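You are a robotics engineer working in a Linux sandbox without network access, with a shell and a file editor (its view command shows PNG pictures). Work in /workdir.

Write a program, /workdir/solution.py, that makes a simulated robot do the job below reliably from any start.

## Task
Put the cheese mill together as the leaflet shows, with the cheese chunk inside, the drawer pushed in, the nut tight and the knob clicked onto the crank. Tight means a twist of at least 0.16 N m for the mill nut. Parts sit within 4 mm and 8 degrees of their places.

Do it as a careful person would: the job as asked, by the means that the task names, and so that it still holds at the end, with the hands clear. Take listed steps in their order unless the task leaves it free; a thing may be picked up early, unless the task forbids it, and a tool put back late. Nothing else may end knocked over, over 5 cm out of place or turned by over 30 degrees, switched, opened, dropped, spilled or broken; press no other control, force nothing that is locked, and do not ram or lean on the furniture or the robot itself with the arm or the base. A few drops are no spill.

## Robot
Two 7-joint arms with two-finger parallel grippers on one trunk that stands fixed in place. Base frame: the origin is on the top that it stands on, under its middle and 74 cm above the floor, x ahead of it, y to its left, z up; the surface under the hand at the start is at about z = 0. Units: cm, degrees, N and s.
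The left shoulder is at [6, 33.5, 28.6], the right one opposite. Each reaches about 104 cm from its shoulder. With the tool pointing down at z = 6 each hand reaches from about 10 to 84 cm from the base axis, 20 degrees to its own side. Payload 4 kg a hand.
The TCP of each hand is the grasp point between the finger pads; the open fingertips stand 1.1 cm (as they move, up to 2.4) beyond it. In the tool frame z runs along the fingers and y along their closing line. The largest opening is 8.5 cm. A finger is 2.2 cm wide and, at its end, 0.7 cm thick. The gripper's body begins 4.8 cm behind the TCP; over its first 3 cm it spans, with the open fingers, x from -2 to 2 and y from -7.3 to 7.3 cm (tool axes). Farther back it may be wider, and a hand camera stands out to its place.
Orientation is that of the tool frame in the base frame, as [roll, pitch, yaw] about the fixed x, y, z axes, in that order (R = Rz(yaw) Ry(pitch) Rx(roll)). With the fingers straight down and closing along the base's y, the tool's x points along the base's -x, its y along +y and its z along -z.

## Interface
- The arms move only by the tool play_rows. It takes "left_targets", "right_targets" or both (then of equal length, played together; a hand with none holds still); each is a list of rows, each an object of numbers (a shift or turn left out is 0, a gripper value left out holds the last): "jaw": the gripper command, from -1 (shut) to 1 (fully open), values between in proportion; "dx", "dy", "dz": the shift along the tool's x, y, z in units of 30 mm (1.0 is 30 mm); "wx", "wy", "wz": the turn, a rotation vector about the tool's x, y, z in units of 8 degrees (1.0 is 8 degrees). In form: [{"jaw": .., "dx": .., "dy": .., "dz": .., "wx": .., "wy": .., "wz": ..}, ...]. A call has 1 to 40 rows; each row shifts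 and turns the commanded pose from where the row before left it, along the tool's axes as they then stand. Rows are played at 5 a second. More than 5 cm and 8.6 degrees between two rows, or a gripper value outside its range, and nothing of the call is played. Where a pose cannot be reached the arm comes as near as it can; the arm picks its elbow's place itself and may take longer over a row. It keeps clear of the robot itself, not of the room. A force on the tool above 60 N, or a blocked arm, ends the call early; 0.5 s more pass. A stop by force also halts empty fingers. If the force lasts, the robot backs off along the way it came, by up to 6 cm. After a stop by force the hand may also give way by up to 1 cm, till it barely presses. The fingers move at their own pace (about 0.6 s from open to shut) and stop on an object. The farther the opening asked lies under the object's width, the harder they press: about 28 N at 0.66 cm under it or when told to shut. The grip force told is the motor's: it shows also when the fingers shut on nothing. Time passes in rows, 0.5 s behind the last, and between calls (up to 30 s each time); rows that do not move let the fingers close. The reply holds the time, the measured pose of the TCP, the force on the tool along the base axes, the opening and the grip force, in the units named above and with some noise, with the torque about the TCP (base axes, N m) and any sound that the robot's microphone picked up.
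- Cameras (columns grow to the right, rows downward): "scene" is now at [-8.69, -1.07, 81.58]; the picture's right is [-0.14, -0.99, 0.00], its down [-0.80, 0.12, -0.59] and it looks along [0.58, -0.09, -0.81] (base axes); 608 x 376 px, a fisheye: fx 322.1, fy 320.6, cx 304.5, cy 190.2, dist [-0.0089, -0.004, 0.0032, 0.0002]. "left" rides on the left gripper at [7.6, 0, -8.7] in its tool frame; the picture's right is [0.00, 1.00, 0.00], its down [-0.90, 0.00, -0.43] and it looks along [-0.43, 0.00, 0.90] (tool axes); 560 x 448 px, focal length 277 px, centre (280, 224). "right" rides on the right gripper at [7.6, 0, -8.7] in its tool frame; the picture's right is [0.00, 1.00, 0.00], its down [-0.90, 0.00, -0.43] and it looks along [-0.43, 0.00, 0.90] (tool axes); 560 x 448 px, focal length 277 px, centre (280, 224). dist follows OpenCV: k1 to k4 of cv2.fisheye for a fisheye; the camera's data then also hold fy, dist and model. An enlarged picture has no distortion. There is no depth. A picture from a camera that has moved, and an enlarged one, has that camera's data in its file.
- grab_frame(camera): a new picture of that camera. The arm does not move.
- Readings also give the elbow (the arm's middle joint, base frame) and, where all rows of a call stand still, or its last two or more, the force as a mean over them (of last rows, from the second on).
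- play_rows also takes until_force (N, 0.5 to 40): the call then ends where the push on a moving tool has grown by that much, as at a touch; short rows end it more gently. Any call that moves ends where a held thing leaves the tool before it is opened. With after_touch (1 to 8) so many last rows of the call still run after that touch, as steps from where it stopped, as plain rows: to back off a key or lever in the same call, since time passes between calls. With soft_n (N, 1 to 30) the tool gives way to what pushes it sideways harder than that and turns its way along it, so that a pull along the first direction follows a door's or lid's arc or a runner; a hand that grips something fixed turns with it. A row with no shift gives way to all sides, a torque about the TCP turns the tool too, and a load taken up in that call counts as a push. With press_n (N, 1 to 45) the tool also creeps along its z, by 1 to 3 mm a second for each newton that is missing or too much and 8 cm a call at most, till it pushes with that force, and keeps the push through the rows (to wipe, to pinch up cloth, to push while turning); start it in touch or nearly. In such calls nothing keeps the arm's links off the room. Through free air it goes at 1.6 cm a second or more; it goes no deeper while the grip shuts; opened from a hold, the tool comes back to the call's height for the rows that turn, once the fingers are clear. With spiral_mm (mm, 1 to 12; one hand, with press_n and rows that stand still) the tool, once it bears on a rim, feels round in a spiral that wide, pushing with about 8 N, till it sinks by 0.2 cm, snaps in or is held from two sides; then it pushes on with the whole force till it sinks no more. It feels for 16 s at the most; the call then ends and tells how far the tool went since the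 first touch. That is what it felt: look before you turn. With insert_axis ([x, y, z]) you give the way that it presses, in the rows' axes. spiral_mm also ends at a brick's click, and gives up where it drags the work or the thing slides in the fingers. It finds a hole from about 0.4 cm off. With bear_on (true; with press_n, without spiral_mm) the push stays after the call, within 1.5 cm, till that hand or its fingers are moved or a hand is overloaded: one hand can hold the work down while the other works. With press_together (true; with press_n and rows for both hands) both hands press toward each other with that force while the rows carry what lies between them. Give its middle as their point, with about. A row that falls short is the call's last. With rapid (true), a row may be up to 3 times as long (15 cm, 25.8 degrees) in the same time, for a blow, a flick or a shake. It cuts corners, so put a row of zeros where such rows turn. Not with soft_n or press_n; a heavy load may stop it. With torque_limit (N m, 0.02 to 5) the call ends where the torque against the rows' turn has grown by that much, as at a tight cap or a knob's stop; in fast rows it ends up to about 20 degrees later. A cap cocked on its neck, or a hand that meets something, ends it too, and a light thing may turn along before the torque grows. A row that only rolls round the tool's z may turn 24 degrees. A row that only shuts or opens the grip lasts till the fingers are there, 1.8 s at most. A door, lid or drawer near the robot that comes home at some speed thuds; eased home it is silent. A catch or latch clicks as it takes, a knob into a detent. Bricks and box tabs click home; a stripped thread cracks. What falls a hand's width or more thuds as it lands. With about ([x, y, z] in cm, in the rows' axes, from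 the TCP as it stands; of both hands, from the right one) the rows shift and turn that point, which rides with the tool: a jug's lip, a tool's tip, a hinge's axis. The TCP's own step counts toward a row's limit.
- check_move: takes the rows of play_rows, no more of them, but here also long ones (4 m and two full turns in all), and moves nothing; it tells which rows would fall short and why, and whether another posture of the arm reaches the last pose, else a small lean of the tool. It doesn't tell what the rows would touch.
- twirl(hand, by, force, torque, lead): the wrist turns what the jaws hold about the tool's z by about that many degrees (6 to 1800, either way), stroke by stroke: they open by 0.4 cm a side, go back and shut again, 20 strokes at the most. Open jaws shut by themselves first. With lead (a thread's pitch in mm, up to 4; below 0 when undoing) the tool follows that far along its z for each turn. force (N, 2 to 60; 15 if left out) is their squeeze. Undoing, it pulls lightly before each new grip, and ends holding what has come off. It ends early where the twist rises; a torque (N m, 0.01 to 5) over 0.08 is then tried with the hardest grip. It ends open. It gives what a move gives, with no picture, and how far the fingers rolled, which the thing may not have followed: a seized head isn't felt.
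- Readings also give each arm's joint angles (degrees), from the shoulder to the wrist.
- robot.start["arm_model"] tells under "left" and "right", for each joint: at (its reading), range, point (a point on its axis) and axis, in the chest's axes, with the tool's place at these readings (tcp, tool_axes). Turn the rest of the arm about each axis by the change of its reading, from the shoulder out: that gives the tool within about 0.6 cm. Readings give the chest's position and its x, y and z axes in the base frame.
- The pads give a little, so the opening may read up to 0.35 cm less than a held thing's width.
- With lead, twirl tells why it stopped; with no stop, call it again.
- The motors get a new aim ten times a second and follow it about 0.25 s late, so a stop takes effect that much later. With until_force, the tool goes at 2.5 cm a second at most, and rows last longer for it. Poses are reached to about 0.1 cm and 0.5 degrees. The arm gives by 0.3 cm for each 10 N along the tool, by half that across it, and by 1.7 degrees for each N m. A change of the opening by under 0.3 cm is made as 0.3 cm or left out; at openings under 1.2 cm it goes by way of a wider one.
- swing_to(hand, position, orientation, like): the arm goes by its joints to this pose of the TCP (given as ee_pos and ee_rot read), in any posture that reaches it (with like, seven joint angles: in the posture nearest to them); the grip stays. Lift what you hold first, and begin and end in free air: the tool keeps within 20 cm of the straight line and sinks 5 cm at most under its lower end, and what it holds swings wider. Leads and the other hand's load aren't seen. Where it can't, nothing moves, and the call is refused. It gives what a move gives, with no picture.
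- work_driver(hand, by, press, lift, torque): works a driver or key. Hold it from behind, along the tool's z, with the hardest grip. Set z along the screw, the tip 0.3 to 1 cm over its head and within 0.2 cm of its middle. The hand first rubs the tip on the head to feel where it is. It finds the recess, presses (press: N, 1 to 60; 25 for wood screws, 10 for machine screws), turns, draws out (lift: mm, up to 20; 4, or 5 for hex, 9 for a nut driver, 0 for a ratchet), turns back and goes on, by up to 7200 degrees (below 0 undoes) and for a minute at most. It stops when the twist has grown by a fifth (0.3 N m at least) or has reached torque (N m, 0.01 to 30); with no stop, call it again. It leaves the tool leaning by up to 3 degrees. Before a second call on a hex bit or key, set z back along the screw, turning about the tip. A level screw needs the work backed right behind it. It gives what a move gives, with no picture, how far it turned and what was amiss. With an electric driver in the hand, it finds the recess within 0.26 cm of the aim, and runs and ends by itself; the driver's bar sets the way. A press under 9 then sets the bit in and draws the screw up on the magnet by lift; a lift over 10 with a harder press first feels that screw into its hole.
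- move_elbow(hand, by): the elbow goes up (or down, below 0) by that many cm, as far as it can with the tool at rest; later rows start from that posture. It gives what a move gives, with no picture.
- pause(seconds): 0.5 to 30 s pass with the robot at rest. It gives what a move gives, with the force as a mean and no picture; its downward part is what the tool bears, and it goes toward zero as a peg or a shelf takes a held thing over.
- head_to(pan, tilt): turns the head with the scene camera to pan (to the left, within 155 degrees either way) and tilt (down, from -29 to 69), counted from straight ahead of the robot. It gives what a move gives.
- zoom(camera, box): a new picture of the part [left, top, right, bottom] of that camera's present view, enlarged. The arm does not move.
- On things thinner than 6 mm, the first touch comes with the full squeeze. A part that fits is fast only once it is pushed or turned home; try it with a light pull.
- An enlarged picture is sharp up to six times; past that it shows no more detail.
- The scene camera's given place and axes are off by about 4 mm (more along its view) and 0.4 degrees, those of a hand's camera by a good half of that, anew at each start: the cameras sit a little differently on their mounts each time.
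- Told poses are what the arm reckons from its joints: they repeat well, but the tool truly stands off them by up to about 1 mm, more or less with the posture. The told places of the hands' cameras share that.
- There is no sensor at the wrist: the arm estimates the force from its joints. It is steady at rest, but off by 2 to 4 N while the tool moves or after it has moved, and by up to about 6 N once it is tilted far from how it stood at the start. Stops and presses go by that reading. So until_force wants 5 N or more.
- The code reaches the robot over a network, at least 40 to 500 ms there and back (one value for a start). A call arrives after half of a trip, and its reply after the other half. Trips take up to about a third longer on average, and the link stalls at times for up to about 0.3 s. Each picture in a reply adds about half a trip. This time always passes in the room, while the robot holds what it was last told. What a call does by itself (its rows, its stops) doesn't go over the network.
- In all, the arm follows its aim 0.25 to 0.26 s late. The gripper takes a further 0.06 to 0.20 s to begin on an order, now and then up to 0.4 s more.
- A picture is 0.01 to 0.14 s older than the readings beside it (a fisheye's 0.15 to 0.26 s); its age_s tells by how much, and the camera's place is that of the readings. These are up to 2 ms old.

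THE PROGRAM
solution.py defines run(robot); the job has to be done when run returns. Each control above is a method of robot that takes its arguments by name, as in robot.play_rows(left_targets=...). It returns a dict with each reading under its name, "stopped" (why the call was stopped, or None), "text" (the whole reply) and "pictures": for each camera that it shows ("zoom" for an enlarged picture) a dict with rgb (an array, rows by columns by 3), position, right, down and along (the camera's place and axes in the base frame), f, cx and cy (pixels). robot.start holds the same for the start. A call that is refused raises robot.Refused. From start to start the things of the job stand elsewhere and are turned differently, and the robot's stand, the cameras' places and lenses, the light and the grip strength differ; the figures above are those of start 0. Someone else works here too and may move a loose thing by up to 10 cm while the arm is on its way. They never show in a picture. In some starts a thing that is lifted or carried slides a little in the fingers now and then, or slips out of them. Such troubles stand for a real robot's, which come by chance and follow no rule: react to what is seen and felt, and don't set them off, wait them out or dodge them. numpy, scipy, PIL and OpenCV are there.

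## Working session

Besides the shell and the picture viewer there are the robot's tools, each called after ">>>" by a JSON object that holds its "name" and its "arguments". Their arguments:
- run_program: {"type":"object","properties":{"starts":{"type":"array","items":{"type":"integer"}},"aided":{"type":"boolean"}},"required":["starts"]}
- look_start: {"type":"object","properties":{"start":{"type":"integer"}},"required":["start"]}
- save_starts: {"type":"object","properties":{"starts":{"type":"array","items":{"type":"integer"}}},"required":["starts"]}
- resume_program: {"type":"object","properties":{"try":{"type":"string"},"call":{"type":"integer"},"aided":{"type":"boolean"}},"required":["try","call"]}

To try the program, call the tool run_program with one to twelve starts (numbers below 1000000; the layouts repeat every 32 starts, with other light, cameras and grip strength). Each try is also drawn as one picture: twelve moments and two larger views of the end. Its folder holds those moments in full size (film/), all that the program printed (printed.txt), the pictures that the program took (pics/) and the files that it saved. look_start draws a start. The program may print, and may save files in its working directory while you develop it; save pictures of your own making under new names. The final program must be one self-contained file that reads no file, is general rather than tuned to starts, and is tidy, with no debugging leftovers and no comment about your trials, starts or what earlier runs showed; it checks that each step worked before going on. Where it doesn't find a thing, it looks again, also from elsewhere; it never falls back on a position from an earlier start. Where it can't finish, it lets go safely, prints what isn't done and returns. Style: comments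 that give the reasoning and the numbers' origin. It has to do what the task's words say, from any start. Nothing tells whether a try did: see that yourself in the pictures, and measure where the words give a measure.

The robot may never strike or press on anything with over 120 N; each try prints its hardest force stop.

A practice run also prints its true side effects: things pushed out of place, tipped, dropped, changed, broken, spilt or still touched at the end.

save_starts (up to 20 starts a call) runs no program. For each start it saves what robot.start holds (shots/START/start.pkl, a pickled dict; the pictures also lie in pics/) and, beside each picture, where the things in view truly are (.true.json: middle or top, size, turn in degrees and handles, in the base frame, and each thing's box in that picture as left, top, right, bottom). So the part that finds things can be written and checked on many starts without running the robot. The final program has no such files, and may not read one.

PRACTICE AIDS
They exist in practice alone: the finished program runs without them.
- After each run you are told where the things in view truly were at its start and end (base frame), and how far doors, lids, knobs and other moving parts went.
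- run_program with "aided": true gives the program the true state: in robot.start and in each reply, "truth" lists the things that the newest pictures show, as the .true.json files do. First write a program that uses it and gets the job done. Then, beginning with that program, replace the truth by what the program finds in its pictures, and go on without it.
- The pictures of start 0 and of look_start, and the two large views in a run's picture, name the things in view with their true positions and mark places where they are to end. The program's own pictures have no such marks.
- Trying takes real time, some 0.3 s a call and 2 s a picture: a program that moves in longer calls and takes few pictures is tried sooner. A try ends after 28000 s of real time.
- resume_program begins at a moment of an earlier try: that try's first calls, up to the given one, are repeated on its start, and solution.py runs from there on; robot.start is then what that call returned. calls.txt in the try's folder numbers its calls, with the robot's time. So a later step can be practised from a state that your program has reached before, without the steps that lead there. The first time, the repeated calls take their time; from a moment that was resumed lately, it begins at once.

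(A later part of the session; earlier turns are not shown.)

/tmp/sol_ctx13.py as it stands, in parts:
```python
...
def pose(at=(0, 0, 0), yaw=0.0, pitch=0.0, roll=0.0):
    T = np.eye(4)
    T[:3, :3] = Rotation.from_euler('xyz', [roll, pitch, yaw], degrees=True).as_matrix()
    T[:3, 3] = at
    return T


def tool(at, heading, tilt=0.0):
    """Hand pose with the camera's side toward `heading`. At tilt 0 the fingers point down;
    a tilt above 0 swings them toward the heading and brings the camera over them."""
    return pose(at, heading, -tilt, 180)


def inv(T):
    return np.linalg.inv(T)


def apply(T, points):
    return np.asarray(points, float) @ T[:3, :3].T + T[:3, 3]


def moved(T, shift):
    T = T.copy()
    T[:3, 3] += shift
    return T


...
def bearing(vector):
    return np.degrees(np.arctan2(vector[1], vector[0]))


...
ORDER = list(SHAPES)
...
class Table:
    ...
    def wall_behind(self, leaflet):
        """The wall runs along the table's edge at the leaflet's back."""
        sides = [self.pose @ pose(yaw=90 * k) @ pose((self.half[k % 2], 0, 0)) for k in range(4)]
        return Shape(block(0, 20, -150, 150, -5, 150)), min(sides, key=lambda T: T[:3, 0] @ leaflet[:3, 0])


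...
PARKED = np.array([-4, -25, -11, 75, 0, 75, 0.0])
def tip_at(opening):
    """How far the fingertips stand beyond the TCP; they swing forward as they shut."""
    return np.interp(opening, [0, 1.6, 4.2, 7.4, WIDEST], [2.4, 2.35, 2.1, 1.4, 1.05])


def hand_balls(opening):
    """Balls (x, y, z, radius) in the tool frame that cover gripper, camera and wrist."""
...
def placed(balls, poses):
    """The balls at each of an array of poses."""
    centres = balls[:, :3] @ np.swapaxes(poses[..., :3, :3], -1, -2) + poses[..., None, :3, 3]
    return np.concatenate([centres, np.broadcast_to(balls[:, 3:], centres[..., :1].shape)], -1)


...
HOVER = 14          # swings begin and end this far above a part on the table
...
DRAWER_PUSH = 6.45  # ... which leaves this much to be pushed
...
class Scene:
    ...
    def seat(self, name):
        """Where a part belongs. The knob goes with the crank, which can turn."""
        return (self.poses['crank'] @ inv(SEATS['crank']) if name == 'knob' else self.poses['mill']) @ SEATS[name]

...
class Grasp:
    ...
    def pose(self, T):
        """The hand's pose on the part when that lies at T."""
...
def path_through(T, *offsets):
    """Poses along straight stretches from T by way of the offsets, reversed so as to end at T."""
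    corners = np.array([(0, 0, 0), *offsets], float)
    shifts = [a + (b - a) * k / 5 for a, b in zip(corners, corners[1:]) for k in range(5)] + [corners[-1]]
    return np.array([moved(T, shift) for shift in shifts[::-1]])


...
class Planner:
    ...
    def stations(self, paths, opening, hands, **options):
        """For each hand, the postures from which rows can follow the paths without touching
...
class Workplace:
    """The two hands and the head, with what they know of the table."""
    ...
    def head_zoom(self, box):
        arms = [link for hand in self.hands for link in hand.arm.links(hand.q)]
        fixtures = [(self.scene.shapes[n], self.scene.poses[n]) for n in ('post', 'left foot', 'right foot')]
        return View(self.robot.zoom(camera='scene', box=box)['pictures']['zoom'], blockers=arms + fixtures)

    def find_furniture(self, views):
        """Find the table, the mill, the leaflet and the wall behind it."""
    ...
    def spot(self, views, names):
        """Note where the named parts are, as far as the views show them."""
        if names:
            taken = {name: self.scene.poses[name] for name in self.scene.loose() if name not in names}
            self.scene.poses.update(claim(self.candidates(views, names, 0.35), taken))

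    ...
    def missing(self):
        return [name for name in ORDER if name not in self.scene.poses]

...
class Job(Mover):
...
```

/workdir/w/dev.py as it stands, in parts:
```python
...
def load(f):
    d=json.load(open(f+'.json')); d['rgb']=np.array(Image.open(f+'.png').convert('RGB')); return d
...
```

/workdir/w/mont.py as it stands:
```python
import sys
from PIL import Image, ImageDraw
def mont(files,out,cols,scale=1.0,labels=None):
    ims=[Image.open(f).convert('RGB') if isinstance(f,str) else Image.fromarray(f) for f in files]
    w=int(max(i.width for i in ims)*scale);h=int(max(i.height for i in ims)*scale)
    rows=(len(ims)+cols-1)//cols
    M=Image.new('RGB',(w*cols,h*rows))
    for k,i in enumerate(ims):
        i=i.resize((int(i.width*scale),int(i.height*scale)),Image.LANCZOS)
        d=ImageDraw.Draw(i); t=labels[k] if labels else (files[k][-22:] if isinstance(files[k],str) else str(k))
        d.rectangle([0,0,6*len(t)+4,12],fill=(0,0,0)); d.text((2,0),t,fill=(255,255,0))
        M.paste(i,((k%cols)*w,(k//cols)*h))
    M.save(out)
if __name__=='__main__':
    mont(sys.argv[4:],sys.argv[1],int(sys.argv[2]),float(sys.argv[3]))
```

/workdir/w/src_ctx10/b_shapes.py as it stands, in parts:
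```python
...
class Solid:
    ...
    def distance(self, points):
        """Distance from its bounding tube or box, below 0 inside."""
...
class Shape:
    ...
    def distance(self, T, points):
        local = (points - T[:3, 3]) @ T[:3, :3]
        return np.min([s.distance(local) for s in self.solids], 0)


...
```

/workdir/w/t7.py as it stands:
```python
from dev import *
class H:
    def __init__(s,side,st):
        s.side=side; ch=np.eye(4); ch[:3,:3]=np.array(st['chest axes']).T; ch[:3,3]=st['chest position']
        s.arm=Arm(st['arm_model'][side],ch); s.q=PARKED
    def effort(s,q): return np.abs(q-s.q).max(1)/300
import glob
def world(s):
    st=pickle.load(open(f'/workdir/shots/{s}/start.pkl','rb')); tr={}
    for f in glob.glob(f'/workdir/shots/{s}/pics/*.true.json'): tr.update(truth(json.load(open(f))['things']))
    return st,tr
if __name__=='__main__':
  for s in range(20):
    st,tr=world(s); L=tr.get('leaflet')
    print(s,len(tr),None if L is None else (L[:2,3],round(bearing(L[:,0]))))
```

>>> {"name": "run_program", "arguments": {"starts": [20,21,22,23,24,25]}}

```text
start 20: the program ran to its end; ended at 810 s after 384 calls; force stops 0; side effects: none; picture: runs/048_start20/film.png
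truly, at the start (base frame, cm): mill drawer middle [28.0, 32.4, 1.7], turned 176.0 degrees; grating disc middle [9.6, 18.8, 0.8], turned 141.0 degrees; cheese chunk middle [22.7, 10.2, 1.7], turned 77.0 degrees; mill barrel middle [37.7, 6.6, 3.5], turned -27.0 degrees; press plate middle [43.5, -11.3, 3.3], turned -81.0 degrees; mill lid middle [26.0, -25.0, 1.3], turned 171.0 degrees; mill crank middle [17.2, -20.4, 0.9], turned -73.0 degrees; crank knob middle [34.5, -27.1, 1.3], turned -99.0 degrees; mill nut middle [37.1, -34.4, 0.7], turned -136.0 degrees; leaflet middle [60.7, -6.0, 13.3], turned -88.0 degrees
truly, at the end (base frame, cm): mill drawer middle [31.5, -9.9, 2.7], turned -90.0 degrees; grating disc middle [33.0, -10.0, 6.6], turned 95.0 degrees; cheese chunk middle [33.0, -12.0, 7.7], turned -90.0 degrees; mill barrel middle [33.0, -10.0, 9.5], turned -25.0 degrees; mill lid middle [33.0, -10.0, 13.7], turned 141.0 degrees; mill crank middle [33.1, -13.3, 15.9], turned -89.0 degrees; crank knob middle [33.2, -17.2, 17.0], turned 15.0 degrees; mill nut middle [33.0, -10.0, 16.8], turned -90.0 degrees
The mill is put together.

start 21: the program ran to its end; ended at 212 s after 85 calls; force stops 0; side effects: none; picture: runs/048_start21/film.png
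truly, at the start (base frame, cm): mill drawer middle [28.3, 36.6, 1.7], turned 143.0 degrees; grating disc middle [-3.4, 23.8, 0.8], turned -157.0 degrees; cheese chunk middle [34.3, -4.3, 1.7], turned -129.0 degrees; mill barrel middle [21.7, 20.6, 3.5], turned 145.0 degrees; press plate middle [27.5, -15.3, 3.3], turned 63.0 degrees; mill lid middle [32.0, -25.6, 1.3], turned 78.0 degrees; mill crank middle [4.6, -22.0, 0.9], turned -34.0 degrees; crank knob middle [14.5, -16.6, 1.3], turned -94.0 degrees; mill nut middle [9.8, 18.4, 0.7], turned -32.0 degrees; leaflet middle [50.7, 2.3, 13.3], turned -93.0 degrees
truly, at the end (base frame, cm): mill drawer middle [14.9, 0.0, 2.7], turned -90.0 degrees; grating disc middle [-3.4, 23.8, 0.8], turned -157.0 degrees; cheese chunk middle [34.3, -4.3, 1.7], turned -129.0 degrees; mill barrel middle [21.7, 20.6, 3.5], turned 145.0 degrees; press plate middle [27.5, -15.3, 3.3], turned 63.0 degrees; mill lid middle [32.0, -25.6, 1.3], turned 78.0 degrees; mill crank middle [4.6, -22.0, 0.9], turned -34.0 degrees; crank knob middle [14.5, -16.6, 1.3], turned -94.0 degrees; mill nut middle [9.8, 18.4, 0.7], turned -32.0 degrees
Trying again: no hand can reach to push the drawer.
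Trying again: no hand can reach to push the drawer.
Trying again: no hand can reach to push the drawer.
Stopped: the drawer does not stay in its place. Not done: drawer, disc, cheese, barrel, plate, lid, crank, nut, knob.

start 22: the program ran to its end; ended at 1021 s after 403 calls; force stops 0; side effects: none; picture: runs/048_start22/film.png
truly, at the start (base frame, cm): mill drawer middle [69.9, 14.6, 1.7], turned 76.0 degrees; grating disc middle [84.9, -9.1, 0.8], turned -111.0 degrees; cheese chunk middle [72.3, -2.1, 1.7], turned 160.0 degrees; mill barrel middle [54.5, 14.4, 3.5], turned 10.0 degrees; press plate middle [58.5, -15.2, 3.3], turned 144.0 degrees; mill lid middle [34.7, -4.6, 1.3], turned 112.0 degrees; mill crank middle [40.7, 18.3, 0.9], turned 5.0 degrees; crank knob middle [20.4, -7.5, 1.3], turned -98.0 degrees; mill nut middle [43.5, -12.9, 0.7], turned 117.0 degrees; leaflet middle [63.6, -31.1, 13.3], turned 180.0 degrees
truly, at the end (base frame, cm): grating disc middle [60.0, -2.9, 6.6], turned -130.0 degrees; mill barrel middle [60.0, -3.0, 9.5], turned -33.0 degrees; press plate middle [60.0, -3.0, 12.7], turned 120.0 degrees; mill lid middle [60.0, -3.0, 13.7], turned 155.0 degrees; mill crank middle [56.7, -2.9, 15.9], turned 179.0 degrees; crank knob middle [52.8, -2.9, 17.0], turned -122.0 degrees; mill nut middle [60.0, -3.0, 16.8], turned 117.0 degrees
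The mill is put together.

start 23: the program ran to its end; ended at 882 s after 420 calls; force stops 0; side effects: none; picture: runs/048_start23/film.png
truly, at the start (base frame, cm): mill drawer middle [22.9, 21.7, 1.7], turned -57.0 degrees; grating disc middle [39.4, 30.2, 0.8], turned -176.0 degrees; cheese chunk middle [25.0, 9.7, 1.7], turned 48.0 degrees; mill barrel middle [36.0, 8.5, 3.5], turned -156.0 degrees; press plate middle [37.7, -17.6, 3.3], turned -109.0 degrees; mill lid middle [21.8, -30.1, 1.3], turned -85.0 degrees; mill crank middle [21.2, -46.4, 0.9], turned -123.0 degrees; crank knob middle [9.2, -9.5, 1.3], turned -48.0 degrees; mill nut middle [14.9, -11.3, 0.7], turned 89.0 degrees; leaflet middle [55.9, -4.1, 13.3], turned -90.0 degrees
truly, at the end (base frame, cm): mill drawer middle [26.5, -5.0, 2.7], turned -90.0 degrees; grating disc middle [27.9, -5.0, 6.6], turned 149.0 degrees; cheese chunk middle [28.0, -7.0, 7.7], turned -90.0 degrees; mill barrel middle [28.0, -5.0, 9.5], turned -156.0 degrees; press plate middle [28.0, -5.0, 12.7], turned -90.0 degrees; mill lid middle [28.0, -5.0, 13.7], turned -115.0 degrees; mill crank middle [28.0, -8.3, 15.9], turned -90.0 degrees; crank knob middle [28.0, -12.2, 17.0], turned -39.0 degrees; mill nut middle [28.0, -5.0, 16.8], turned 151.0 degrees
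The mill is put together.

start 24: the program ran to its end; ended at 840 s after 385 calls; force stops 0; side effects: none; picture: runs/048_start24/film.png
truly, at the start (base frame, cm): mill drawer middle [66.0, -8.4, 1.7], turned 150.0 degrees; grating disc middle [81.4, 19.3, 0.8], turned 109.0 degrees; cheese chunk middle [60.3, 14.0, 1.7], turned 178.0 degrees; mill barrel middle [38.8, -11.6, 3.5], turned -137.0 degrees; press plate middle [49.8, 12.5, 3.3], turned -9.0 degrees; mill lid middle [19.2, -0.4, 1.3], turned 137.0 degrees; mill crank middle [33.2, 13.5, 0.9], turned 22.0 degrees; crank knob middle [22.0, -10.5, 1.3], turned 124.0 degrees; mill nut middle [38.4, 2.4, 0.7], turned 152.0 degrees; leaflet middle [54.8, -31.5, 13.3], turned 179.0 degrees
truly, at the end (base frame, cm): grating disc middle [50.0, -3.0, 6.6], turned -175.0 degrees; cheese chunk middle [47.9, -3.0, 7.7], turned 180.0 degrees; mill barrel middle [50.1, -3.0, 9.5], turned -109.0 degrees; mill lid middle [50.1, -3.0, 13.7], turned -163.0 degrees; mill crank middle [46.7, -3.1, 15.9], turned 180.0 degrees; crank knob middle [42.8, -3.0, 17.0], turned 134.0 degrees; mill nut middle [50.0, -3.0, 16.8], turned 137.0 degrees
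The mill is put together.

start 25: the program ran to its end; ended at 841 s after 397 calls; force stops 0; side effects: none; picture: runs/048_start25/film.png
truly, at the start (base frame, cm): mill drawer middle [41.2, 1.3, 1.7], turned 71.0 degrees; grating disc middle [15.2, 9.7, 0.8], turned 59.0 degrees; cheese chunk middle [21.4, -1.6, 1.7], turned 76.0 degrees; mill barrel middle [33.1, 23.8, 3.5], turned 17.0 degrees; press plate middle [24.9, -49.2, 3.3], turned -61.0 degrees; mill lid middle [43.7, -16.1, 1.3], turned -50.0 degrees; mill crank middle [16.0, -17.8, 0.9], turned 71.0 degrees; crank knob middle [27.3, -30.2, 1.3], turned -82.0 degrees; mill nut middle [35.7, -35.2, 0.7], turned -78.0 degrees; leaflet middle [61.4, -14.7, 13.3], turned -90.0 degrees
truly, at the end (base frame, cm): mill drawer middle [31.5, -15.0, 2.7], turned -90.0 degrees; grating disc middle [33.0, -15.1, 6.6], turned 111.0 degrees; cheese chunk middle [33.0, -17.0, 7.7], turned -90.0 degrees; mill barrel middle [33.0, -15.0, 9.5], turned -73.0 degrees; press plate middle [33.0, -15.0, 12.7], turned -91.0 degrees; mill lid middle [33.0, -15.0, 13.7], turned -65.0 degrees; mill crank middle [33.0, -18.4, 15.9], turned -90.0 degrees; crank knob middle [33.0, -22.3, 17.0], turned -16.0 degrees; mill nut middle [33.0, -15.0, 16.8], turned -48.0 degrees
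The mill is put together.
```

View /workdir/runs/048_start21/film.png

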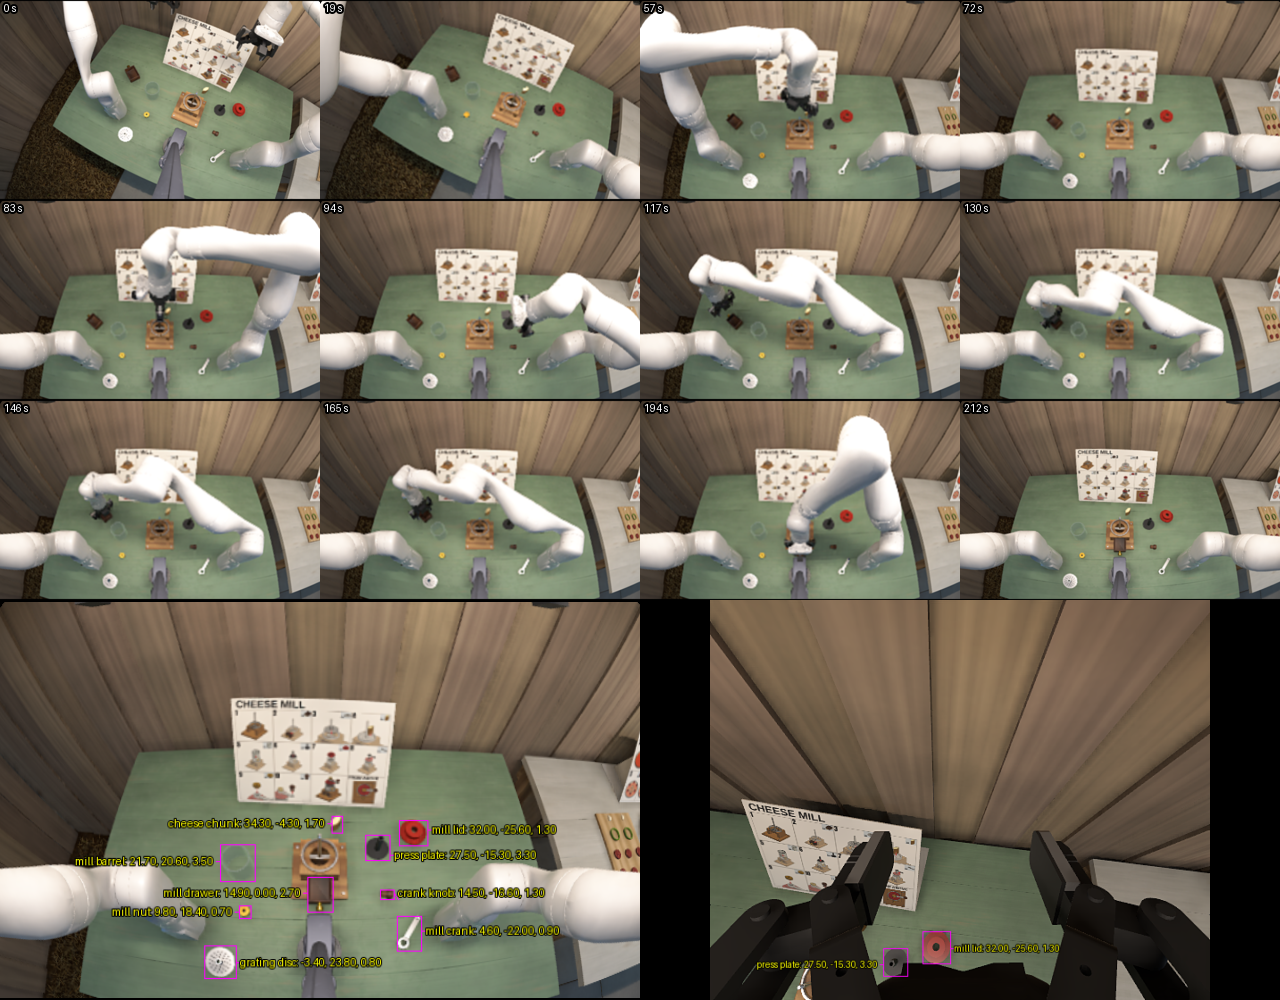

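```bash
cd /workdir; ls runs/048_start21 runs/048_start21/pics | head -70 | tr '\n' ' '; tail -12 runs/048_start21/calls.txt | cut -c1-220; cat w/t10.py; cat w/all10.sh
```

```text
runs/048_start21: calls.txt film film.png pics printed.txt solution.py  runs/048_start21/pics: 000_left.json 000_left.png 000_right.json 000_right.png 000_scene.json 000_scene.png 008_zoom.json 008_zoom.png 009_zoom.json 009_zoom.png 010_zoom.json 010_zoom.png 015_zoom.json 015_zoom.png 018_zoom.json 018_zoom.png 022_zoom.json 022_zoom.png 029_zoom.json 029_zoom.png 032_zoom.json 032_zoom.png 035_zoom.json 035_zoom.png 041_right.json 041_right.png 047_right.json 047_right.png 048_zoom.json 048_zoom.png 051_zoom.json 051_zoom.png 063_zoom.json 063_zoom.png 065_zoom.json 065_zoom.png 075_right.json 075_right.png 076_zoom.json 076_zoom.png 079_zoom.json 079_zoom.png 093_zoom.json 093_zoom.png 094_zoom.json 094_zoom.png 74 189.9 s play_rows
75 191.1 s play_rows
76 192.2 s play_rows
77 193.3 s play_rows
78 194.4 s play_rows
79 195.5 s play_rows
80 196.6 s play_rows
81 199.5 s play_rows
82 200.8 s play_rows
83 202.7 s play_rows
84 205.2 s play_rows
85 211.9 s swing_to
from t7 import *
class Fake:
    def __init__(s,st): s.start=st
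for s in map(int,sys.argv[1:]):
    st,_=world(s); P,table,tr=pickle.load(open(f'/tmp/scene{s}.pkl','rb'))
    W=Job(Fake(st)); sc=W.scene; sc.poses.update(P); sc.table=table; sc.shapes['wall']=table.wall_behind(P['leaflet'])[0]
    for n in ORDER:
        if n in tr and n in ('cheese','knob'): sc.poses[n]=tr[n]
    for h in W.hands: h.q=PARKED
    sc.margins['leaflet']=1
    if 'leaflet' in tr: sc.poses['leaflet']=tr['leaflet']
    line=f'{s}:'; t0=time.time()
    def show(p): return 'NONE' if not p else f'{p.hand.side[0]}{p.grasp.tilt}'+'s'*(p.grasp.slant>0)+['','b','c','d'][[g is p.grasp.grip for g in GRIPS[p.grasp.name]].index(True)]+('*' if p.stands else '')
    for o in sc.loose():
        if o!='drawer' and LANE.distance(P['mill'],apply(sc.poses[o],SHAPES[o].points)).min()<0:
            p=W.plan_aside(o); line+=f' ({o} {show(p)})'
            if p: sc.poses[o]=p.stands[0]
    for n in ORDER:
        p=W.plan_for(n); line+=f' {n[:3]}:'+show(p)
        sc.poses[n]=sc.seat(n); sc.seated.add(n)
    print(line,round(time.time()-t0,1),flush=True)
import resource; print('maxrss',resource.getrusage(resource.RUSAGE_SELF).ru_maxrss//1024)
cd /workdir/w; export OMP_NUM_THREADS=1; (python3 t10.py 0 1 2 3 4 5 6 7 8 9 > /tmp/a.txt 2>&1 &  python3 t10.py 10 11 12 13 14 15 16 17 18 19 > /tmp/b.txt 2>&1; wait); cat /tmp/a.txt /tmp/b.txt
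```

>>> {"name": "save_starts", "arguments": {"starts": [20,21,22,23,24,25]}}

```text
shots/20: start.pkl, pics/000_scene.true.json, pics/000_right.true.json, pics/000_left.true.json
shots/21: start.pkl, pics/000_scene.true.json, pics/000_right.true.json, pics/000_left.true.json
shots/22: start.pkl, pics/000_scene.true.json, pics/000_right.true.json, pics/000_left.true.json
shots/23: start.pkl, pics/000_scene.true.json, pics/000_right.true.json, pics/000_left.true.json
shots/24: start.pkl, pics/000_scene.true.json, pics/000_right.true.json, pics/000_left.true.json
shots/25: start.pkl, pics/000_scene.true.json, pics/000_right.true.json, pics/000_left.true.json
```

```bash
cd /workdir; cat w/t7.py; cat w/t6.py; cat w/dev.py; ls /tmp/scene*.pkl | tr '\n' ' '; cat w/src/e_arm.py; grep -n -B2 -A12 '^POST' w/src/b_shapes.py
```

```text
from dev import *
class H:
    def __init__(s,side,st):
        s.side=side; ch=np.eye(4); ch[:3,:3]=np.array(st['chest axes']).T; ch[:3,3]=st['chest position']
        s.arm=Arm(st['arm_model'][side],ch); s.q=PARKED
    def effort(s,q): return np.abs(q-s.q).max(1)/300
import glob
def world(s):
    st=pickle.load(open(f'/workdir/shots/{s}/start.pkl','rb')); tr={}
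    for f in glob.glob(f'/workdir/shots/{s}/pics/*.true.json'): tr.update(truth(json.load(open(f))['things']))
    return st,tr
if __name__=='__main__':
  for s in range(20):
    st,tr=world(s); L=tr.get('leaflet')
    print(s,len(tr),None if L is None else (L[:2,3],round(bearing(L[:,0]))))
from t8 import *
from t7 import world
class Fake:
    def __init__(s,st,d): s.start=st; s.pics=iter(d['pics'][1:])
    def zoom(s,**k): return dict(pictures=dict(zoom=next(s.pics)))
out={}
for s in map(int,sys.argv[1:]):
    t0=time.time(); d=head(s); st,tr=world(s); tr.update(truth(d['truth']))
    W=Workplace(Fake(st,d))
    for h in W.hands: h.q=np.array([8,-25,0,75,0,75,0.])
    V=[W.head_zoom(0) for _ in range(3)]; W.find_furniture(V); t1=time.time(); W.spot(V,ORDER); P=W.scene.poses
    line=f"{s} mill {P['mill'][:2,3]} {bearing(P['mill'][:,0]):.0f} wall {P['wall'][:2,3]}"
    if 'leaflet' in tr: line+=' leaflet %.1f/%.0f'%gap_between(P['leaflet'],tr['leaflet'])
    for n in ORDER:
        if n not in P: line+=f' {n}:MISSING'; continue
        if n not in tr: line+=f' {n}:NOTRUTH'; continue
        e=np.linalg.norm(middle_of(n,P[n])-middle_of(n,tr[n])); k=2 if n=='knob' else 0
        dy=wrap(bearing(P[n][:,k])-bearing(tr[n][:,k]),PERIOD.get(n,360)) if n in ('drawer','cheese','crank','knob') else 0
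        if e>1.5 or abs(dy)>10: line+=f' {n}:{e:.1f}/{dy:.0f}'
    print(line,round(t1-t0,1),round(time.time()-t1,1),flush=True)
    pickle.dump((P,W.scene.table,tr),open(f'/tmp/scene{s}.pkl','wb'))
import sys,pickle,json,time,numpy as np,cv2
sys.path.insert(0,'/workdir/w')
import sol as S
from sol import *
from mont import mont
from PIL import Image
np.set_printoptions(precision=2,suppress=True,linewidth=170)
NAMES={'mill drawer':'drawer','grating disc':'disc','cheese chunk':'cheese','mill barrel':'barrel','press plate':'plate','mill lid':'lid','mill crank':'crank','crank knob':'knob','mill nut':'nut','leaflet':'leaflet'}
def truth(things):
    out={}
    for t in things:
        n=NAMES.get(t['name']); c=np.array(t['centre']); a=t['yaw']
        if n is None: continue
        if n=='leaflet': out[n]=pose([c[0],c[1],0],a-90)@pose([9.65,0,0]); continue
        if n=='drawer': a-=90
        T=pose(c,a,t['tilt'] if n=='knob' else 0); out[n]=T@pose(-SHAPES[n].middle)
    return out
def load(f):
    d=json.load(open(f+'.json')); d['rgb']=np.array(Image.open(f+'.png').convert('RGB')); return d
def draw(view,things,k=1,others=()):
    im=cv2.resize(np.ascontiguousarray(view.rgb),None,fx=k,fy=k,interpolation=cv2.INTER_CUBIC)
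    for shape,T in things:
        i=S.seen_edges(view,shape,T,others)
        for u in view.project(apply(T,shape.points[i])):
            x,y=np.round((u+.5)*k-.5).astype(int); im[y:y+2,x:x+2]=(0,255,255)
    return im
/tmp/scene0.pkl /tmp/scene1.pkl /tmp/scene10.pkl /tmp/scene11.pkl /tmp/scene12.pkl /tmp/scene13.pkl /tmp/scene14.pkl /tmp/scene15.pkl /tmp/scene16.pkl /tmp/scene17.pkl /tmp/scene18.pkl /tmp/scene19.pkl /tmp/scene2.pkl /tmp/scene3.pkl /tmp/scene4.pkl /tmp/scene5.pkl /tmp/scene6.pkl /tmp/scene7.pkl /tmp/scene8.pkl /tmp/scene9.pkl # ---------------------------------------------------------------------- the arm's geometry

WIDEST = 8.5
# Folded up and back, an arm is above 65 cm, out of the head's view and of the other arm's way.
# Its elbow is turned a little inward, as a wall may stand right beside the shoulder.
PARKED = np.array([-4, -25, -11, 75, 0, 75, 0.0])


def tip_at(opening):
    """How far the fingertips stand beyond the TCP; they swing forward as they shut."""
    return np.interp(opening, [0, 1.6, 4.2, 7.4, WIDEST], [2.4, 2.35, 2.1, 1.4, 1.05])


def hand_balls(opening):
    """Balls (x, y, z, radius) in the tool frame that cover gripper, camera and wrist."""
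    y, z = opening / 2, tip_at(opening)
    pad = [(x, y + 0.4, z - 0.42, 0.42) for x in (-0.72, 0, 0.72)]
    pad += [(x, y + 0.7, z - back, 0.7) for x in (-0.45, 0.45) for back in (1.2, 2.2, 3.2)]
    links = [ball for x in (-1.1, 1.1) for ball in ((x, y + 0.9, z - 4.4, 0.9), (x, y / 2 + 1.1, z - 6.5, 1))]
    links += [(0, y + 2, z - 5, 1.5), (0, y / 2 + 3.6, z - 7.3, 1.5), (0, 5.5, -8, 1.7)]
    half = np.array(pad + links + [(0, 1.8, -6.9, 2), (0, 2.3, -9, 2.4), (5.2, 2.3, -15, 2.9)])
    body = [(0, 0, -6.7, 2), (0, 0, -11.5, 4.2), (0, 0, -15.5, 4.9), (0, 0, -20, 5.2), (0, 0, -25, 5.4),
            (0, 0, -31, 6.3)]
    fittings = [(7.8, 0, -9.9, 2.1), (5.2, 0, -11.3, 1.1), (-4.2, 0, -9.4, 2), (-4.2, 0, -11, 2)]
    return np.vstack([half, half * [1, -1, 1, 1], body, fittings])


def load_balls(name, in_hand):
    """Balls in the tool frame along the edges of a held part."""
    points = SHAPES[name].points
    points = apply(in_hand, points[::1 + len(points) // 50])
    return np.c_[points, np.full(len(points), 0.3)]


def placed(balls, poses):
    """The balls at each of an array of poses."""
    centres = balls[:, :3] @ np.swapaxes(poses[..., :3, :3], -1, -2) + poses[..., None, :3, 3]
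    return np.concatenate([centres, np.broadcast_to(balls[:, 3:], centres[..., :1].shape)], -1)


def finger_shape(opening):
    """What the gripper hides from its own camera, in the tool frame."""
    y, z = opening / 2, tip_at(opening)
    finger = [block(-1.18, 1.18, y - 0.08, y + 1.4, z - 3.8, z + 0.08), block(-2, 2, y, y + 3.2, -8, z - 3.6)]
    other = [block(*np.c_[s.low, s.high].ravel(), at=pose(yaw=180)) for s in finger]
    return Shape(*finger, *other, block(-1.9, 1.9, -5, 5, -9, -4.8))


def rod(a, b, radius):
    """A cylinder from a to b as a shape with its pose."""
    length, along = np.linalg.norm(b - a), unit(b - a)
    return (Shape(turned((radius, -0.7 * radius), (radius, length + 0.7 * radius))),
            pose(a, bearing(along), np.degrees(np.arccos(along[2]))))


class Arm:
    """Kinematics from the robot's own arm model, for many postures at once."""

    def __init__(self, model, chest):
        self.zero, self.range = np.array(model['at']), np.array(model['range'])
        self.points = apply(chest, model['point'])
        self.axes = unit(np.array(model['axis'])) @ chest[:3, :3].T
        self.skews = np.array([np.cross(np.eye(3), a) for a in self.axes])
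        self.tool = np.eye(4)
        self.tool[:3] = np.c_[np.transpose(model['tool_axes']), model['tcp']]
        self.tool = chest @ self.tool

    def forward(self, q):
        """Tool poses, and each joint's point and axis."""
        R, t = np.tile(np.eye(3), (len(q), 1, 1)), np.zeros((len(q), 3))
        points, axes = [], []
        for angle, point, axis, K in zip(np.radians(q - self.zero).T, self.points, self.axes, self.skews):
            points.append(R @ point + t)
            axes.append(R @ axis)
            angle = angle[:, None, None]
            R = R @ (np.eye(3) + np.sin(angle) * K + (1 - np.cos(angle)) * (K @ K))
            t = points[-1] - R @ point
        T = np.tile(np.eye(4), (len(q), 1, 1))
        T[:, :3, :3], T[:, :3, 3] = R, t
        return T @ self.tool, np.stack(points, 1), np.stack(axes, 1)

    def pose_at(self, q):
        return self.forward(q[None])[0][0]

    def approach(self, q, targets, rounds):
        """Least joint motion toward the targets, which is also how the robot follows rows.
        Gives the postures and their misses; a radian counts as 30 cm, the hand's length."""
        for _ in range(rounds):
            T, points, axes = self.forward(q)
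            sine = np.cross(T[:, :3, :3], targets[:, :3, :3], axis=1).sum(2) / 2
            cosine = ((T[:, :3, :3] * targets[:, :3, :3]).sum((1, 2)) - 1) / 2
            turn = unit(sine) * np.arctan2(np.linalg.norm(sine, axis=1), cosine)[:, None]
            miss = np.c_[targets[:, :3, 3] - T[:, :3, 3], 30 * turn][..., None]
            J = np.concatenate([np.cross(axes, T[:, None, :3, 3] - points), 30 * axes], 2)
            step = np.degrees(J @ np.linalg.solve(np.swapaxes(J, 1, 2) @ J + np.eye(6), miss))[..., 0]
            q = q + step * np.minimum(1, 35 / np.abs(step).max(1, keepdims=True).clip(1e-9))
        return q, np.linalg.norm(miss, axis=(1, 2))

    def postures(self, targets):
        """Postures that reach the targets, with several elbow swivels and both bends of the
        wrist. Gives each one's target number and joint angles."""
        out = targets[:, :3, 3] - 31 * targets[:, :3, 2] - self.points[1]
        near = np.flatnonzero(np.linalg.norm(out, axis=1) < 73)     # upper arm 42, forearm 31.5
        index, swivel = np.repeat(near, 5), np.tile([-70, -35, 0, 35, 70], len(near))
        q = np.tile([0, 30, 0, 85, 0, 60, 0.0], (len(index), 1))
        q[:, 0] = bearing(out[index].T) * self.axes[0, 2] + swivel / 2
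        q[:, 2] = swivel
        q, _ = self.approach(q, targets[index], 16)
        index, q = np.tile(index, 2), np.vstack([q, q * [1, 1, 1, 1, 1, -1, 1] + [0, 0, 0, 0, 180, 0, 180]])
        q, miss = self.approach(q, targets[index], 4)
        q = wrap(q)
        good = (miss < 0.1) & (self.slack(q).min(1) > 0) & (q[:, 1] > -60)
        return index[good], q[good]

    def slack(self, q):
        """Degrees left to each joint's nearer limit."""
        return np.minimum(q - self.range[:, 0], self.range[:, 1] - q)

    def strain(self, q):
        """A cost for postures near a limit, with a straight wrist or elbow (where rows turn the
        joints fast), or far swivelled."""
        tight = np.c_[self.slack(q) / 25, np.abs(q[:, 5]) / 25, q[:, 3] / 35]
        return ((1 - tight).clip(0) ** 2).sum(1) * 2 + np.abs(q[:, [2, 4, 6]]) @ [0.003, 0.003, 0.001]

    def spine(self, q):
        """Tool poses, and points along hand (4), forearm (5) and upper arm (6) from the TCP back."""
        T, points, _ = self.forward(q)
        ends = [T[:, :3, 3] - 4 * T[:, :3, 2], points[:, 5], points[:, 3], points[:, 1]]
        parts = [np.linspace(a, b, n, endpoint=False, axis=1) for a, b, n in zip(ends, ends[1:], (4, 5, 6))]
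        return T, np.concatenate(parts, 1)

    def links(self, q):
        """The arm above its foot as shapes with poses."""
        T, points, _ = self.forward(q[None])
        ends = [*points[0, [1, 3, 5]], T[0, :3, 3] - 4 * T[0, :3, 2]]
        return [rod(a, b, radius) for a, b, radius in zip(ends, ends[1:], (5.2, 5.2, 8))]


124-
125-# The head's post with its foot and bracket, and an arm's foot, in the base frame.
126:POST = Shape(turned((4.9, 0), (4.9, 8.5)), block(-7, 6.9, -2.7, 2.7, 8.5, 10.5),
127-             turned((1.8, 0), (1.8, 52), at=pose((-0.4, 0, 10), pitch=-14.3)))
128-ARM_FOOT = Shape(turned((5, 0), (5, 35)))
129-HEAD = Shape(turned((9, 60), (9, 92), at=pose((-11, 0, 0))))
130-
131-CHEESE_OUTLINE = [(-0.92, -0.9), (0, -2.05), (0.5, -1.42), (0.8, -0.73), (0.92, 0),
132-                  (0.8, 0.73), (0.5, 1.42), (0, 2.05), (-0.92, 0.9)]
133-
134-# Each part's frame: the origin in the middle of its underside as it sits in the mill, z up;
135-# x toward the drawer's knob, the cheese's rind, a flat of the hexagon, the crank's pin.
136-PIN_AT, PIN_TOP, CRANK_ARM_TOP = 7.15, 1.9, 0.6
137-SHAPES = {
138-    'drawer': Shape(Solid(bevelled(3.93, 2.88, 0.2), [(0.96, 0), (1, 0.14), (1, 3.22), (0.96, 3.36)]),
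```

```bash
cd /workdir/w; cat > t60.py <<'E'
# builds /tmp/scene{s}.pkl from an unaided run's head zooms: t60.py 048 20 21 ...
from t7 import *
class Fake:
    def __init__(s,st,pics): s.start=st; s.pics=iter(pics)
    def zoom(s,**k): return dict(pictures=dict(zoom=next(s.pics)))
for s in map(int,sys.argv[2:]):
    st,tr=world(s); fs=sorted(glob.glob(f'/workdir/runs/{sys.argv[1]}_start{s}/pics/*_zoom.json'))[:3]
    W=Workplace(Fake(st,[load(f[:-5]) for f in fs]))
    for h in W.hands: h.q=PARKED
    V=[W.head_zoom(0) for _ in range(3)]; W.find_furniture(V); W.spot(V,ORDER); P=W.scene.poses
    print(s,W.missing(),end='; ')
    for n in W.missing():
        if n in tr: P[n]=tr[n]
    pickle.dump((P,W.scene.table,tr),open(f'/tmp/scene{s}.pkl','wb'))
E
export OMP_NUM_THREADS=1; python3 t60.py 048 20 21 22 23 24 25 2>&1 | tail -5; python3 - <<'E' | head -40
from dev import *
for s in range(26):
    P,t,tr=pickle.load(open(f'/tmp/scene{s}.pkl','rb')); m=P['mill']; L=inv(m)@P['leaflet']; tb=inv(m)@t.pose
    print(s,m[:2,3].round(0),round(bearing(m[:,0])),'leaflet rel',L[:2,3].round(0),'table rel',tb[:2,3].round(0),t.half.round(0), 'wall',P['wall'][:2,3].round(0))
E
```

```text
20 []; 21 []; 22 []; 23 []; 24 []; 25 []; 0 [32.  0.] 180 leaflet rel [-14.   4.] table rel [ 1. -0.] [65. 41.] wall [72. -0.]
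1 [34.  5.] 179 leaflet rel [-20.   1.] table rel [1. 0.] [66. 42.] wall [75.  4.]
2 [32.  0.] -180 leaflet rel [-16.  -9.] table rel [1. 0.] [41. 65.] wall [72.  0.]
3 [ 33. -10.] -180 leaflet rel [-10.   1.] table rel [1. 0.] [41. 65.] wall [ 73. -10.]
4 [ 33. -10.] -180 leaflet rel [-18.  -2.] table rel [1. 0.] [41. 65.] wall [ 72. -10.]
5 [ 28. -15.] 180 leaflet rel [-18.  -4.] table rel [1. 0.] [65. 41.] wall [ 68. -15.]
6 [33.  0.] -180 leaflet rel [-19.   2.] table rel [1. 0.] [42. 66.] wall [74.  0.]
7 [33.  0.] -180 leaflet rel [-19.  -3.] table rel [ 1. -0.] [41. 66.] wall [73.  1.]
8 [60. -3.] 90 leaflet rel [-19.  -2.] table rel [1. 0.] [65. 41.] wall [ 60. -43.]
9 [61. -4.] 90 leaflet rel [-19.  -0.] table rel [ 1. -0.] [41. 66.] wall [ 61. -44.]
10 [59. -2.] 90 leaflet rel [-18.  -1.] table rel [1. 0.] [64. 41.] wall [ 59. -42.]
11 [60. -3.] 90 leaflet rel [-19.   0.] table rel [1. 0.] [41. 65.] wall [ 60. -43.]
12 [33. -6.] 180 leaflet rel [-19.   3.] table rel [1. 0.] [41. 65.] wall [73. -6.]
13 [ 34. -10.] -180 leaflet rel [-18.   0.] table rel [1. 0.] [41. 66.] wall [ 74. -10.]
14 [28. -0.] -180 leaflet rel [-17.  -5.] table rel [1. 0.] [41. 65.] wall [68. -1.]
15 [28. -5.] -180 leaflet rel [-16.   5.] table rel [ 1. -0.] [64. 41.] wall [67. -5.]
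16 [59. -4.] 90 leaflet rel [-17.  -2.] table rel [1. 0.] [41. 65.] wall [ 59. -44.]
17 [33. -0.] 180 leaflet rel [-19.   7.] table rel [ 1. -0.] [65. 41.] wall [73.  0.]
18 [61. -3.] 90 leaflet rel [-14.   6.] table rel [1. 0.] [65. 41.] wall [ 61. -43.]
19 [49. -4.] 90 leaflet rel [-19.   6.] table rel [1. 0.] [41. 65.] wall [ 49. -44.]
20 [ 33. -10.] -180 leaflet rel [-19.  -4.] table rel [1. 0.] [41. 65.] wall [ 73. -10.]
21 [23.  0.] 180 leaflet rel [-17.  -1.] table rel [-0. -0.] [64. 39.] wall [62.  0.]
22 [59. -3.] 90 leaflet rel [-18.  -4.] table rel [1. 0.] [65. 41.] wall [ 59. -43.]
23 [29. -5.] -180 leaflet rel [-19.  -0.] table rel [1. 0.] [41. 65.] wall [69. -5.]
24 [50. -3.] 90 leaflet rel [-19.  -5.] table rel [ 1. -0.] [41. 65.] wall [ 50. -43.]
25 [ 33. -15.] -180 leaflet rel [-19.  -0.] table rel [1. 0.] [41. 65.] wall [ 72. -15.]
```

```bash
cd /workdir/w; cat > t61.py <<'E'
from t7 import *
class Fake:
    def __init__(s,st): s.start=st
def make(s):
    st,_=world(s); P,table,tr=pickle.load(open(f'/tmp/scene{s}.pkl','rb'))
    W=Job(Fake(st)); sc=W.scene; sc.poses.update(P); sc.table=table; sc.shapes['wall']=table.wall_behind(P['leaflet'])[0]
    for n in ORDER:
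        if n in tr and n in ('cheese','knob'): sc.poses[n]=tr[n]
    for h in W.hands: h.q=PARKED
    sc.margins['leaflet']=1
    if 'leaflet' in tr: sc.poses['leaflet']=tr['leaflet']
    return W
if __name__=='__main__':
    W=make(21); scene=W.scene; print(scene.poses['mill'][:3,3])
    scene.poses['drawer']=scene.seat('drawer')@pose((DRAWER_PUSH,0,0)); scene.seated.add('drawer')
    home, inward = apply(scene.seat('drawer'), (5.97, 0, 1.72)), -scene.poses['mill'][:3, 0]
    back = -inward * (DRAWER_PUSH + 2)
    for heading, tilt in itertools.product(bearing(inward) + np.arange(0, 360, 90), (0, 20, 35, -20)):
        T = tool(home, heading, tilt) @ pose((0, 0, 0.8 - tip_at(0)))
        if abs(T[:3, 2] @ inward) > 0.01 or tilt == 0:
            half = 1.1 * abs(T[:3, 0] @ inward) + 0.7 * abs(T[:3, 1] @ inward) + 0.8 * max(T[:3, 2] @ inward, 0)
            p=path_through(moved(T, -half * inward), back, back + [0, 0, HOVER])
            b=placed(hand_balls(0),p)
            out={n:round(float((scene.shapes[n].distance(U,b[...,:3].reshape(-1,3))-b[...,3].ravel()).min()),1) for n,U in scene.poses.items() if n!='drawer'}
            st=W.planner.stations(p[None],0,W.hands,skip=['drawer'])
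            print(round(heading),tilt,{n:v for n,v in out.items() if v<1},[len(v[0]) for v in st.values()])
E
python3 t61.py | head -30; python3 t10.py 20 21 22 23 24 25 | cut -c1-200; sed -n 96,175p src/b_shapes.py
```

```text
[22.68  0.17 -0.02]
0 0 {'post': -1.8, 'mill': -2.3} [0, 0]
0 20 {'post': -6.5, 'mill': 0.7} [0, 0]
0 35 {'post': -7.7, 'mill': 0.6} [0, 0]
0 -20 {'post': -1.0, 'mill': -2.9} [0, 0]
90 0 {'post': -2.3, 'mill': -0.7} [0, 0]
180 0 {'post': -3.5, 'mill': 0.9} [0, 0]
180 20 {'post': -1.0, 'mill': -2.9} [0, 0]
180 35 {'post': -0.9, 'mill': -4.6} [0, 0]
180 -20 {'post': -6.5, 'mill': 0.7} [0, 0]
270 0 {'post': -2.3, 'mill': -0.7} [0, 0]
20: (crank l0*) dra:l35 dis:r45 che:r10 bar:l35 pla:l10 lid:l20 cra:l10 nut:r0 kno:r60* 9.2
21: dra:r10* dis:r45 che:l20 bar:r35 pla:l10 lid:l35 cra:l-10* nut:r0 kno:l0* 19.1
22: (barrel l0*) dra:l0 dis:r45 che:l20 bar:r35 pla:l20 lid:l35 cra:r0 nut:l0 kno:l-35* 10.0
23: (nut l10*) dra:r20 dis:l45 che:r10 bar:l35 pla:l20 lid:l20 cra:r20 nut:r0 kno:l-45* 10.1
24: (plate l0*) dra:r0 dis:l45 che:l10 bar:l35 pla:l35 lid:l35 cra:r0 nut:r0 kno:r-45* 9.4
25: (crank l10*) dra:l0 dis:r45 che:l10 bar:r35 pla:l35 lid:l35 cra:l0 nut:r0 kno:r60* 10.0
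maxrss 174
        """Indices of the edge samples that can be seen from the eye, past the other things."""
        sight = unit(apply(inv(T), eye) - self.points)
        front1, front2 = (sight * self.n1).sum(1) > 0, (sight * self.n2).sum(1) > 0
        i = np.flatnonzero((front1 != front2) | (self.sharp & front1) | self.always)
        i = i[~self.hides(T, apply(T, self.points[i]), eye)]
        if self.black and lean(T) > 45:
            # Only level faces gleam. Without them, an edge with the thing on both sides does not show.
            beside, behind = 0.15 * unit(np.cross(sight[i], self.tangents[i])), self.points[i] - 10 * sight[i]
            i = i[~(self.hides(T, apply(T, behind + beside), eye) & self.hides(T, apply(T, behind - beside), eye))]
        for shape, U in others:
            i = i[~shape.hides(U, apply(T, self.points[i]), eye, skin=0.0)]
        return i

    def distance(self, T, points):
        local = (points - T[:3, 3]) @ T[:3, :3]
        return np.min([s.distance(local) for s in self.solids], 0)


# The mill's frame: the origin on the table under the spindle, x out of the drawer's slot.
APRON, DECK, SPINDLE_TOP = 1.0, 5.8, 17.35
MILL = Shape(
    block(-5.98, 9.38, -6.9, 6.9, 0, APRON),
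    block(-4.68, 4.68, -4.68, 4.68, APRON, DECK),
    turned((4.39, DECK), (4.39, 6.8), holes=[ring(3.95)], opaque=False),
    turned((0.39, 5.5), (0.39, SPINDLE_TOP - 0.15), (0.3, SPINDLE_TOP)))

# The leaflet's frame: the origin under the middle of its lower edge, x the way it faces.
LEAFLET = Shape(block(-0.2, 0, -21, 21, 0, 30.5, at=pose(pitch=-30.2)), block(-19.3, 0, -21, 21, 0, 0.2))

# The head's post with its foot and bracket, and an arm's foot, in the base frame.
POST = Shape(turned((4.9, 0), (4.9, 8.5)), block(-7, 6.9, -2.7, 2.7, 8.5, 10.5),
             turned((1.8, 0), (1.8, 52), at=pose((-0.4, 0, 10), pitch=-14.3)))
ARM_FOOT = Shape(turned((5, 0), (5, 35)))
HEAD = Shape(turned((9, 60), (9, 92), at=pose((-11, 0, 0))))

CHEESE_OUTLINE = [(-0.92, -0.9), (0, -2.05), (0.5, -1.42), (0.8, -0.73), (0.92, 0),
                  (0.8, 0.73), (0.5, 1.42), (0, 2.05), (-0.92, 0.9)]

# Each part's frame: the origin in the middle of its underside as it sits in the mill, z up;
# x toward the drawer's knob, the cheese's rind, a flat of the hexagon, the crank's pin.
PIN_AT, PIN_TOP, CRANK_ARM_TOP = 7.15, 1.9, 0.6
SHAPES = {
    'drawer': Shape(Solid(bevelled(3.93, 2.88, 0.2), [(0.96, 0), (1, 0.14), (1, 3.22), (0.96, 3.36)]),
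                    block(-3.66, 3.66, -2.61, 2.61, 3.06, 3.36, opaque=False),      # the rim's inner edge
                    turned((0.49, 3.9), (0.49, 4.7), at=pose((0, 0, 1.72), pitch=90)),
                    turned((0.49, 4.7), (0.87, 5), (0.87, 5.82), (0.72, 5.97), at=pose((0, 0, 1.72), pitch=90))),
    'disc': Shape(turned((3.7, 0), (3.7, 0.15), holes=[ring(0.45)]),
                  turned((0.8, 0.15), (0.8, 1.6), holes=[ring(0.45)])),
    'cheese': Shape(Solid(CHEESE_OUTLINE, [(1, 0), (1, 3.4)])),
    'barrel': Shape(turned((3.7, 0), (3.7, 7), holes=[ring(3.3)], glass=True)),
    'plate': Shape(turned((3.15, 0), (3.15, 0.4), holes=[ring(0.45)]),
                   Solid(ring(0.866, 6, 30), [(1, 0.4), (1, 6.6)], holes=[ring(0.45)]), black=True),
    'lid': Shape(turned((3.2, 0), (3.2, 0.6)), turned((3.76, 0.6), (3.76, 1.2)),
                 turned((2.39, 1.2), (2.39, 2.6), holes=[ring(0.95)])),
    'crank': Shape(turned((1.44, 0), (1.44, 1.03), holes=[ring(0.9, 6, 30)]),
                   Solid([(1.25, -0.65), (7.45, -0.65), (7.85, -0.4), (8, 0), (7.85, 0.4), (7.45, 0.65),
                          (1.25, 0.65)], [(1, 0), (1, CRANK_ARM_TOP)]),
                   turned((0.27, CRANK_ARM_TOP), (0.27, PIN_TOP - 0.08), (0.21, PIN_TOP),
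                          at=pose((PIN_AT, 0, 0)))),
    'nut': Shape(turned((0.82, 0), (0.9, 0.08), (0.9, 0.4), holes=[ring(0.5)]),
                 turned((1.32, 0.4), (1.36, 0.52), (1.36, 1.28), (1.32, 1.4), holes=[ring(0.43)])),
    'knob': Shape(turned((0.81, 0), (0.89, 0.1), (0.89, 1.36), holes=[ring(0.38)]),
                  turned((0.89, 1.36), (1.13, 1.66), (1.24, 1.8), (1.24, 2.62), (1.11, 2.9), (0.61, 3.1))),
}
ORDER = list(SHAPES)

# Where the parts sit in the mill's frame: each height is the sum of the parts under it. The
# leaflet draws the cheese and the crank to the right of the drawer.
SEATS = {
    'drawer': pose((0.55, 0, APRON)), 'disc': pose((0, 0, DECK)), 'cheese': pose((0, 2, 5.95), 90),
    'barrel': pose((0, 0, 5.95)), 'plate': pose((0, 0, 9.35), 90), 'lid': pose((0, 0, 12.35)),
    'crank': pose((0, 0, 14.95), 90), 'nut': pose((0, 0, 16.1)),
    'knob': pose((0, PIN_AT, 14.95 + CRANK_ARM_TOP)),
}
# The turn about its z after which a part looks the same; 0 for a round one.
PERIOD = {'drawer': 360, 'cheese': 360, 'crank': 360, 'plate': 60}
REVERSIBLE = ('cheese', 'barrel')       # the same either end up


def spun_like(name, T, reference):
```

```bash
cd /workdir/w; cat > t62.py <<'E'
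from t61 import *
W=make(21); scene=W.scene
scene.poses['drawer']=scene.seat('drawer')@pose((DRAWER_PUSH,0,0)); scene.seated.add('drawer')
home, inward = apply(scene.seat('drawer'), (5.97, 0, 1.72)), -scene.poses['mill'][:3, 0]
for out,until in ((6.45,0),(6.45,2),(7.3,2.4),(6.45,4),(3,0),(2,0)):
  for over in (0,4):
    ok=[]
    for turn, tilt in itertools.product(np.arange(0, 360, 30), (0, 20, 35,50, -20,-35)):
        T = tool(home-until*inward, bearing(inward)+turn, tilt) @ pose((0, 0, 0.8 - tip_at(0)))
        half = 1.1 * abs(T[:3, 0] @ inward) + 1.1 * abs(T[:3, 1] @ inward) + 0.8 * max(T[:3, 2] @ inward, 0)
        back=-inward*(out-until+1)
        p=path_through(moved(T, -half * inward), back, back+[0,0,2.5], back + over*inward+[0, 0, HOVER])
        st=W.planner.stations(p[None],0,W.hands,skip=['drawer'])
        if any(len(v[0]) for v in st.values()): ok.append((int(turn),tilt))
    print(out,until,over,ok)
E
python3 t62.py | cut -c1-400; grep -n -A6 '^def tool\|^def first' src/a_head.py
```

```text
6.45 0 0 []
6.45 0 4 []
6.45 2 0 []
6.45 2 4 []
7.3 2.4 0 []
7.3 2.4 4 []
6.45 4 0 []
6.45 4 4 []
3 0 0 []
3 0 4 []
2 0 0 [(150, 0), (180, 0), (210, 0)]
2 0 4 [(150, 0), (180, 0), (210, 0)]
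41:def tool(at, heading, tilt=0.0):
42-    """Hand pose with the camera's side toward `heading`. At tilt 0 the fingers point down;
43-    a tilt above 0 swings them toward the heading and brings the camera over them."""
44-    return pose(at, heading, -tilt, 180)
45-
46-
47-def inv(T):
--
97:def first(results):
98-    """The first result that is not None, worked out no further than that."""
99-    return next(filter(None, results), None)
100-
101-
102-def unit(v):
103-    return v / np.maximum(np.linalg.norm(v, axis=-1, keepdims=True), 1e-9)
```

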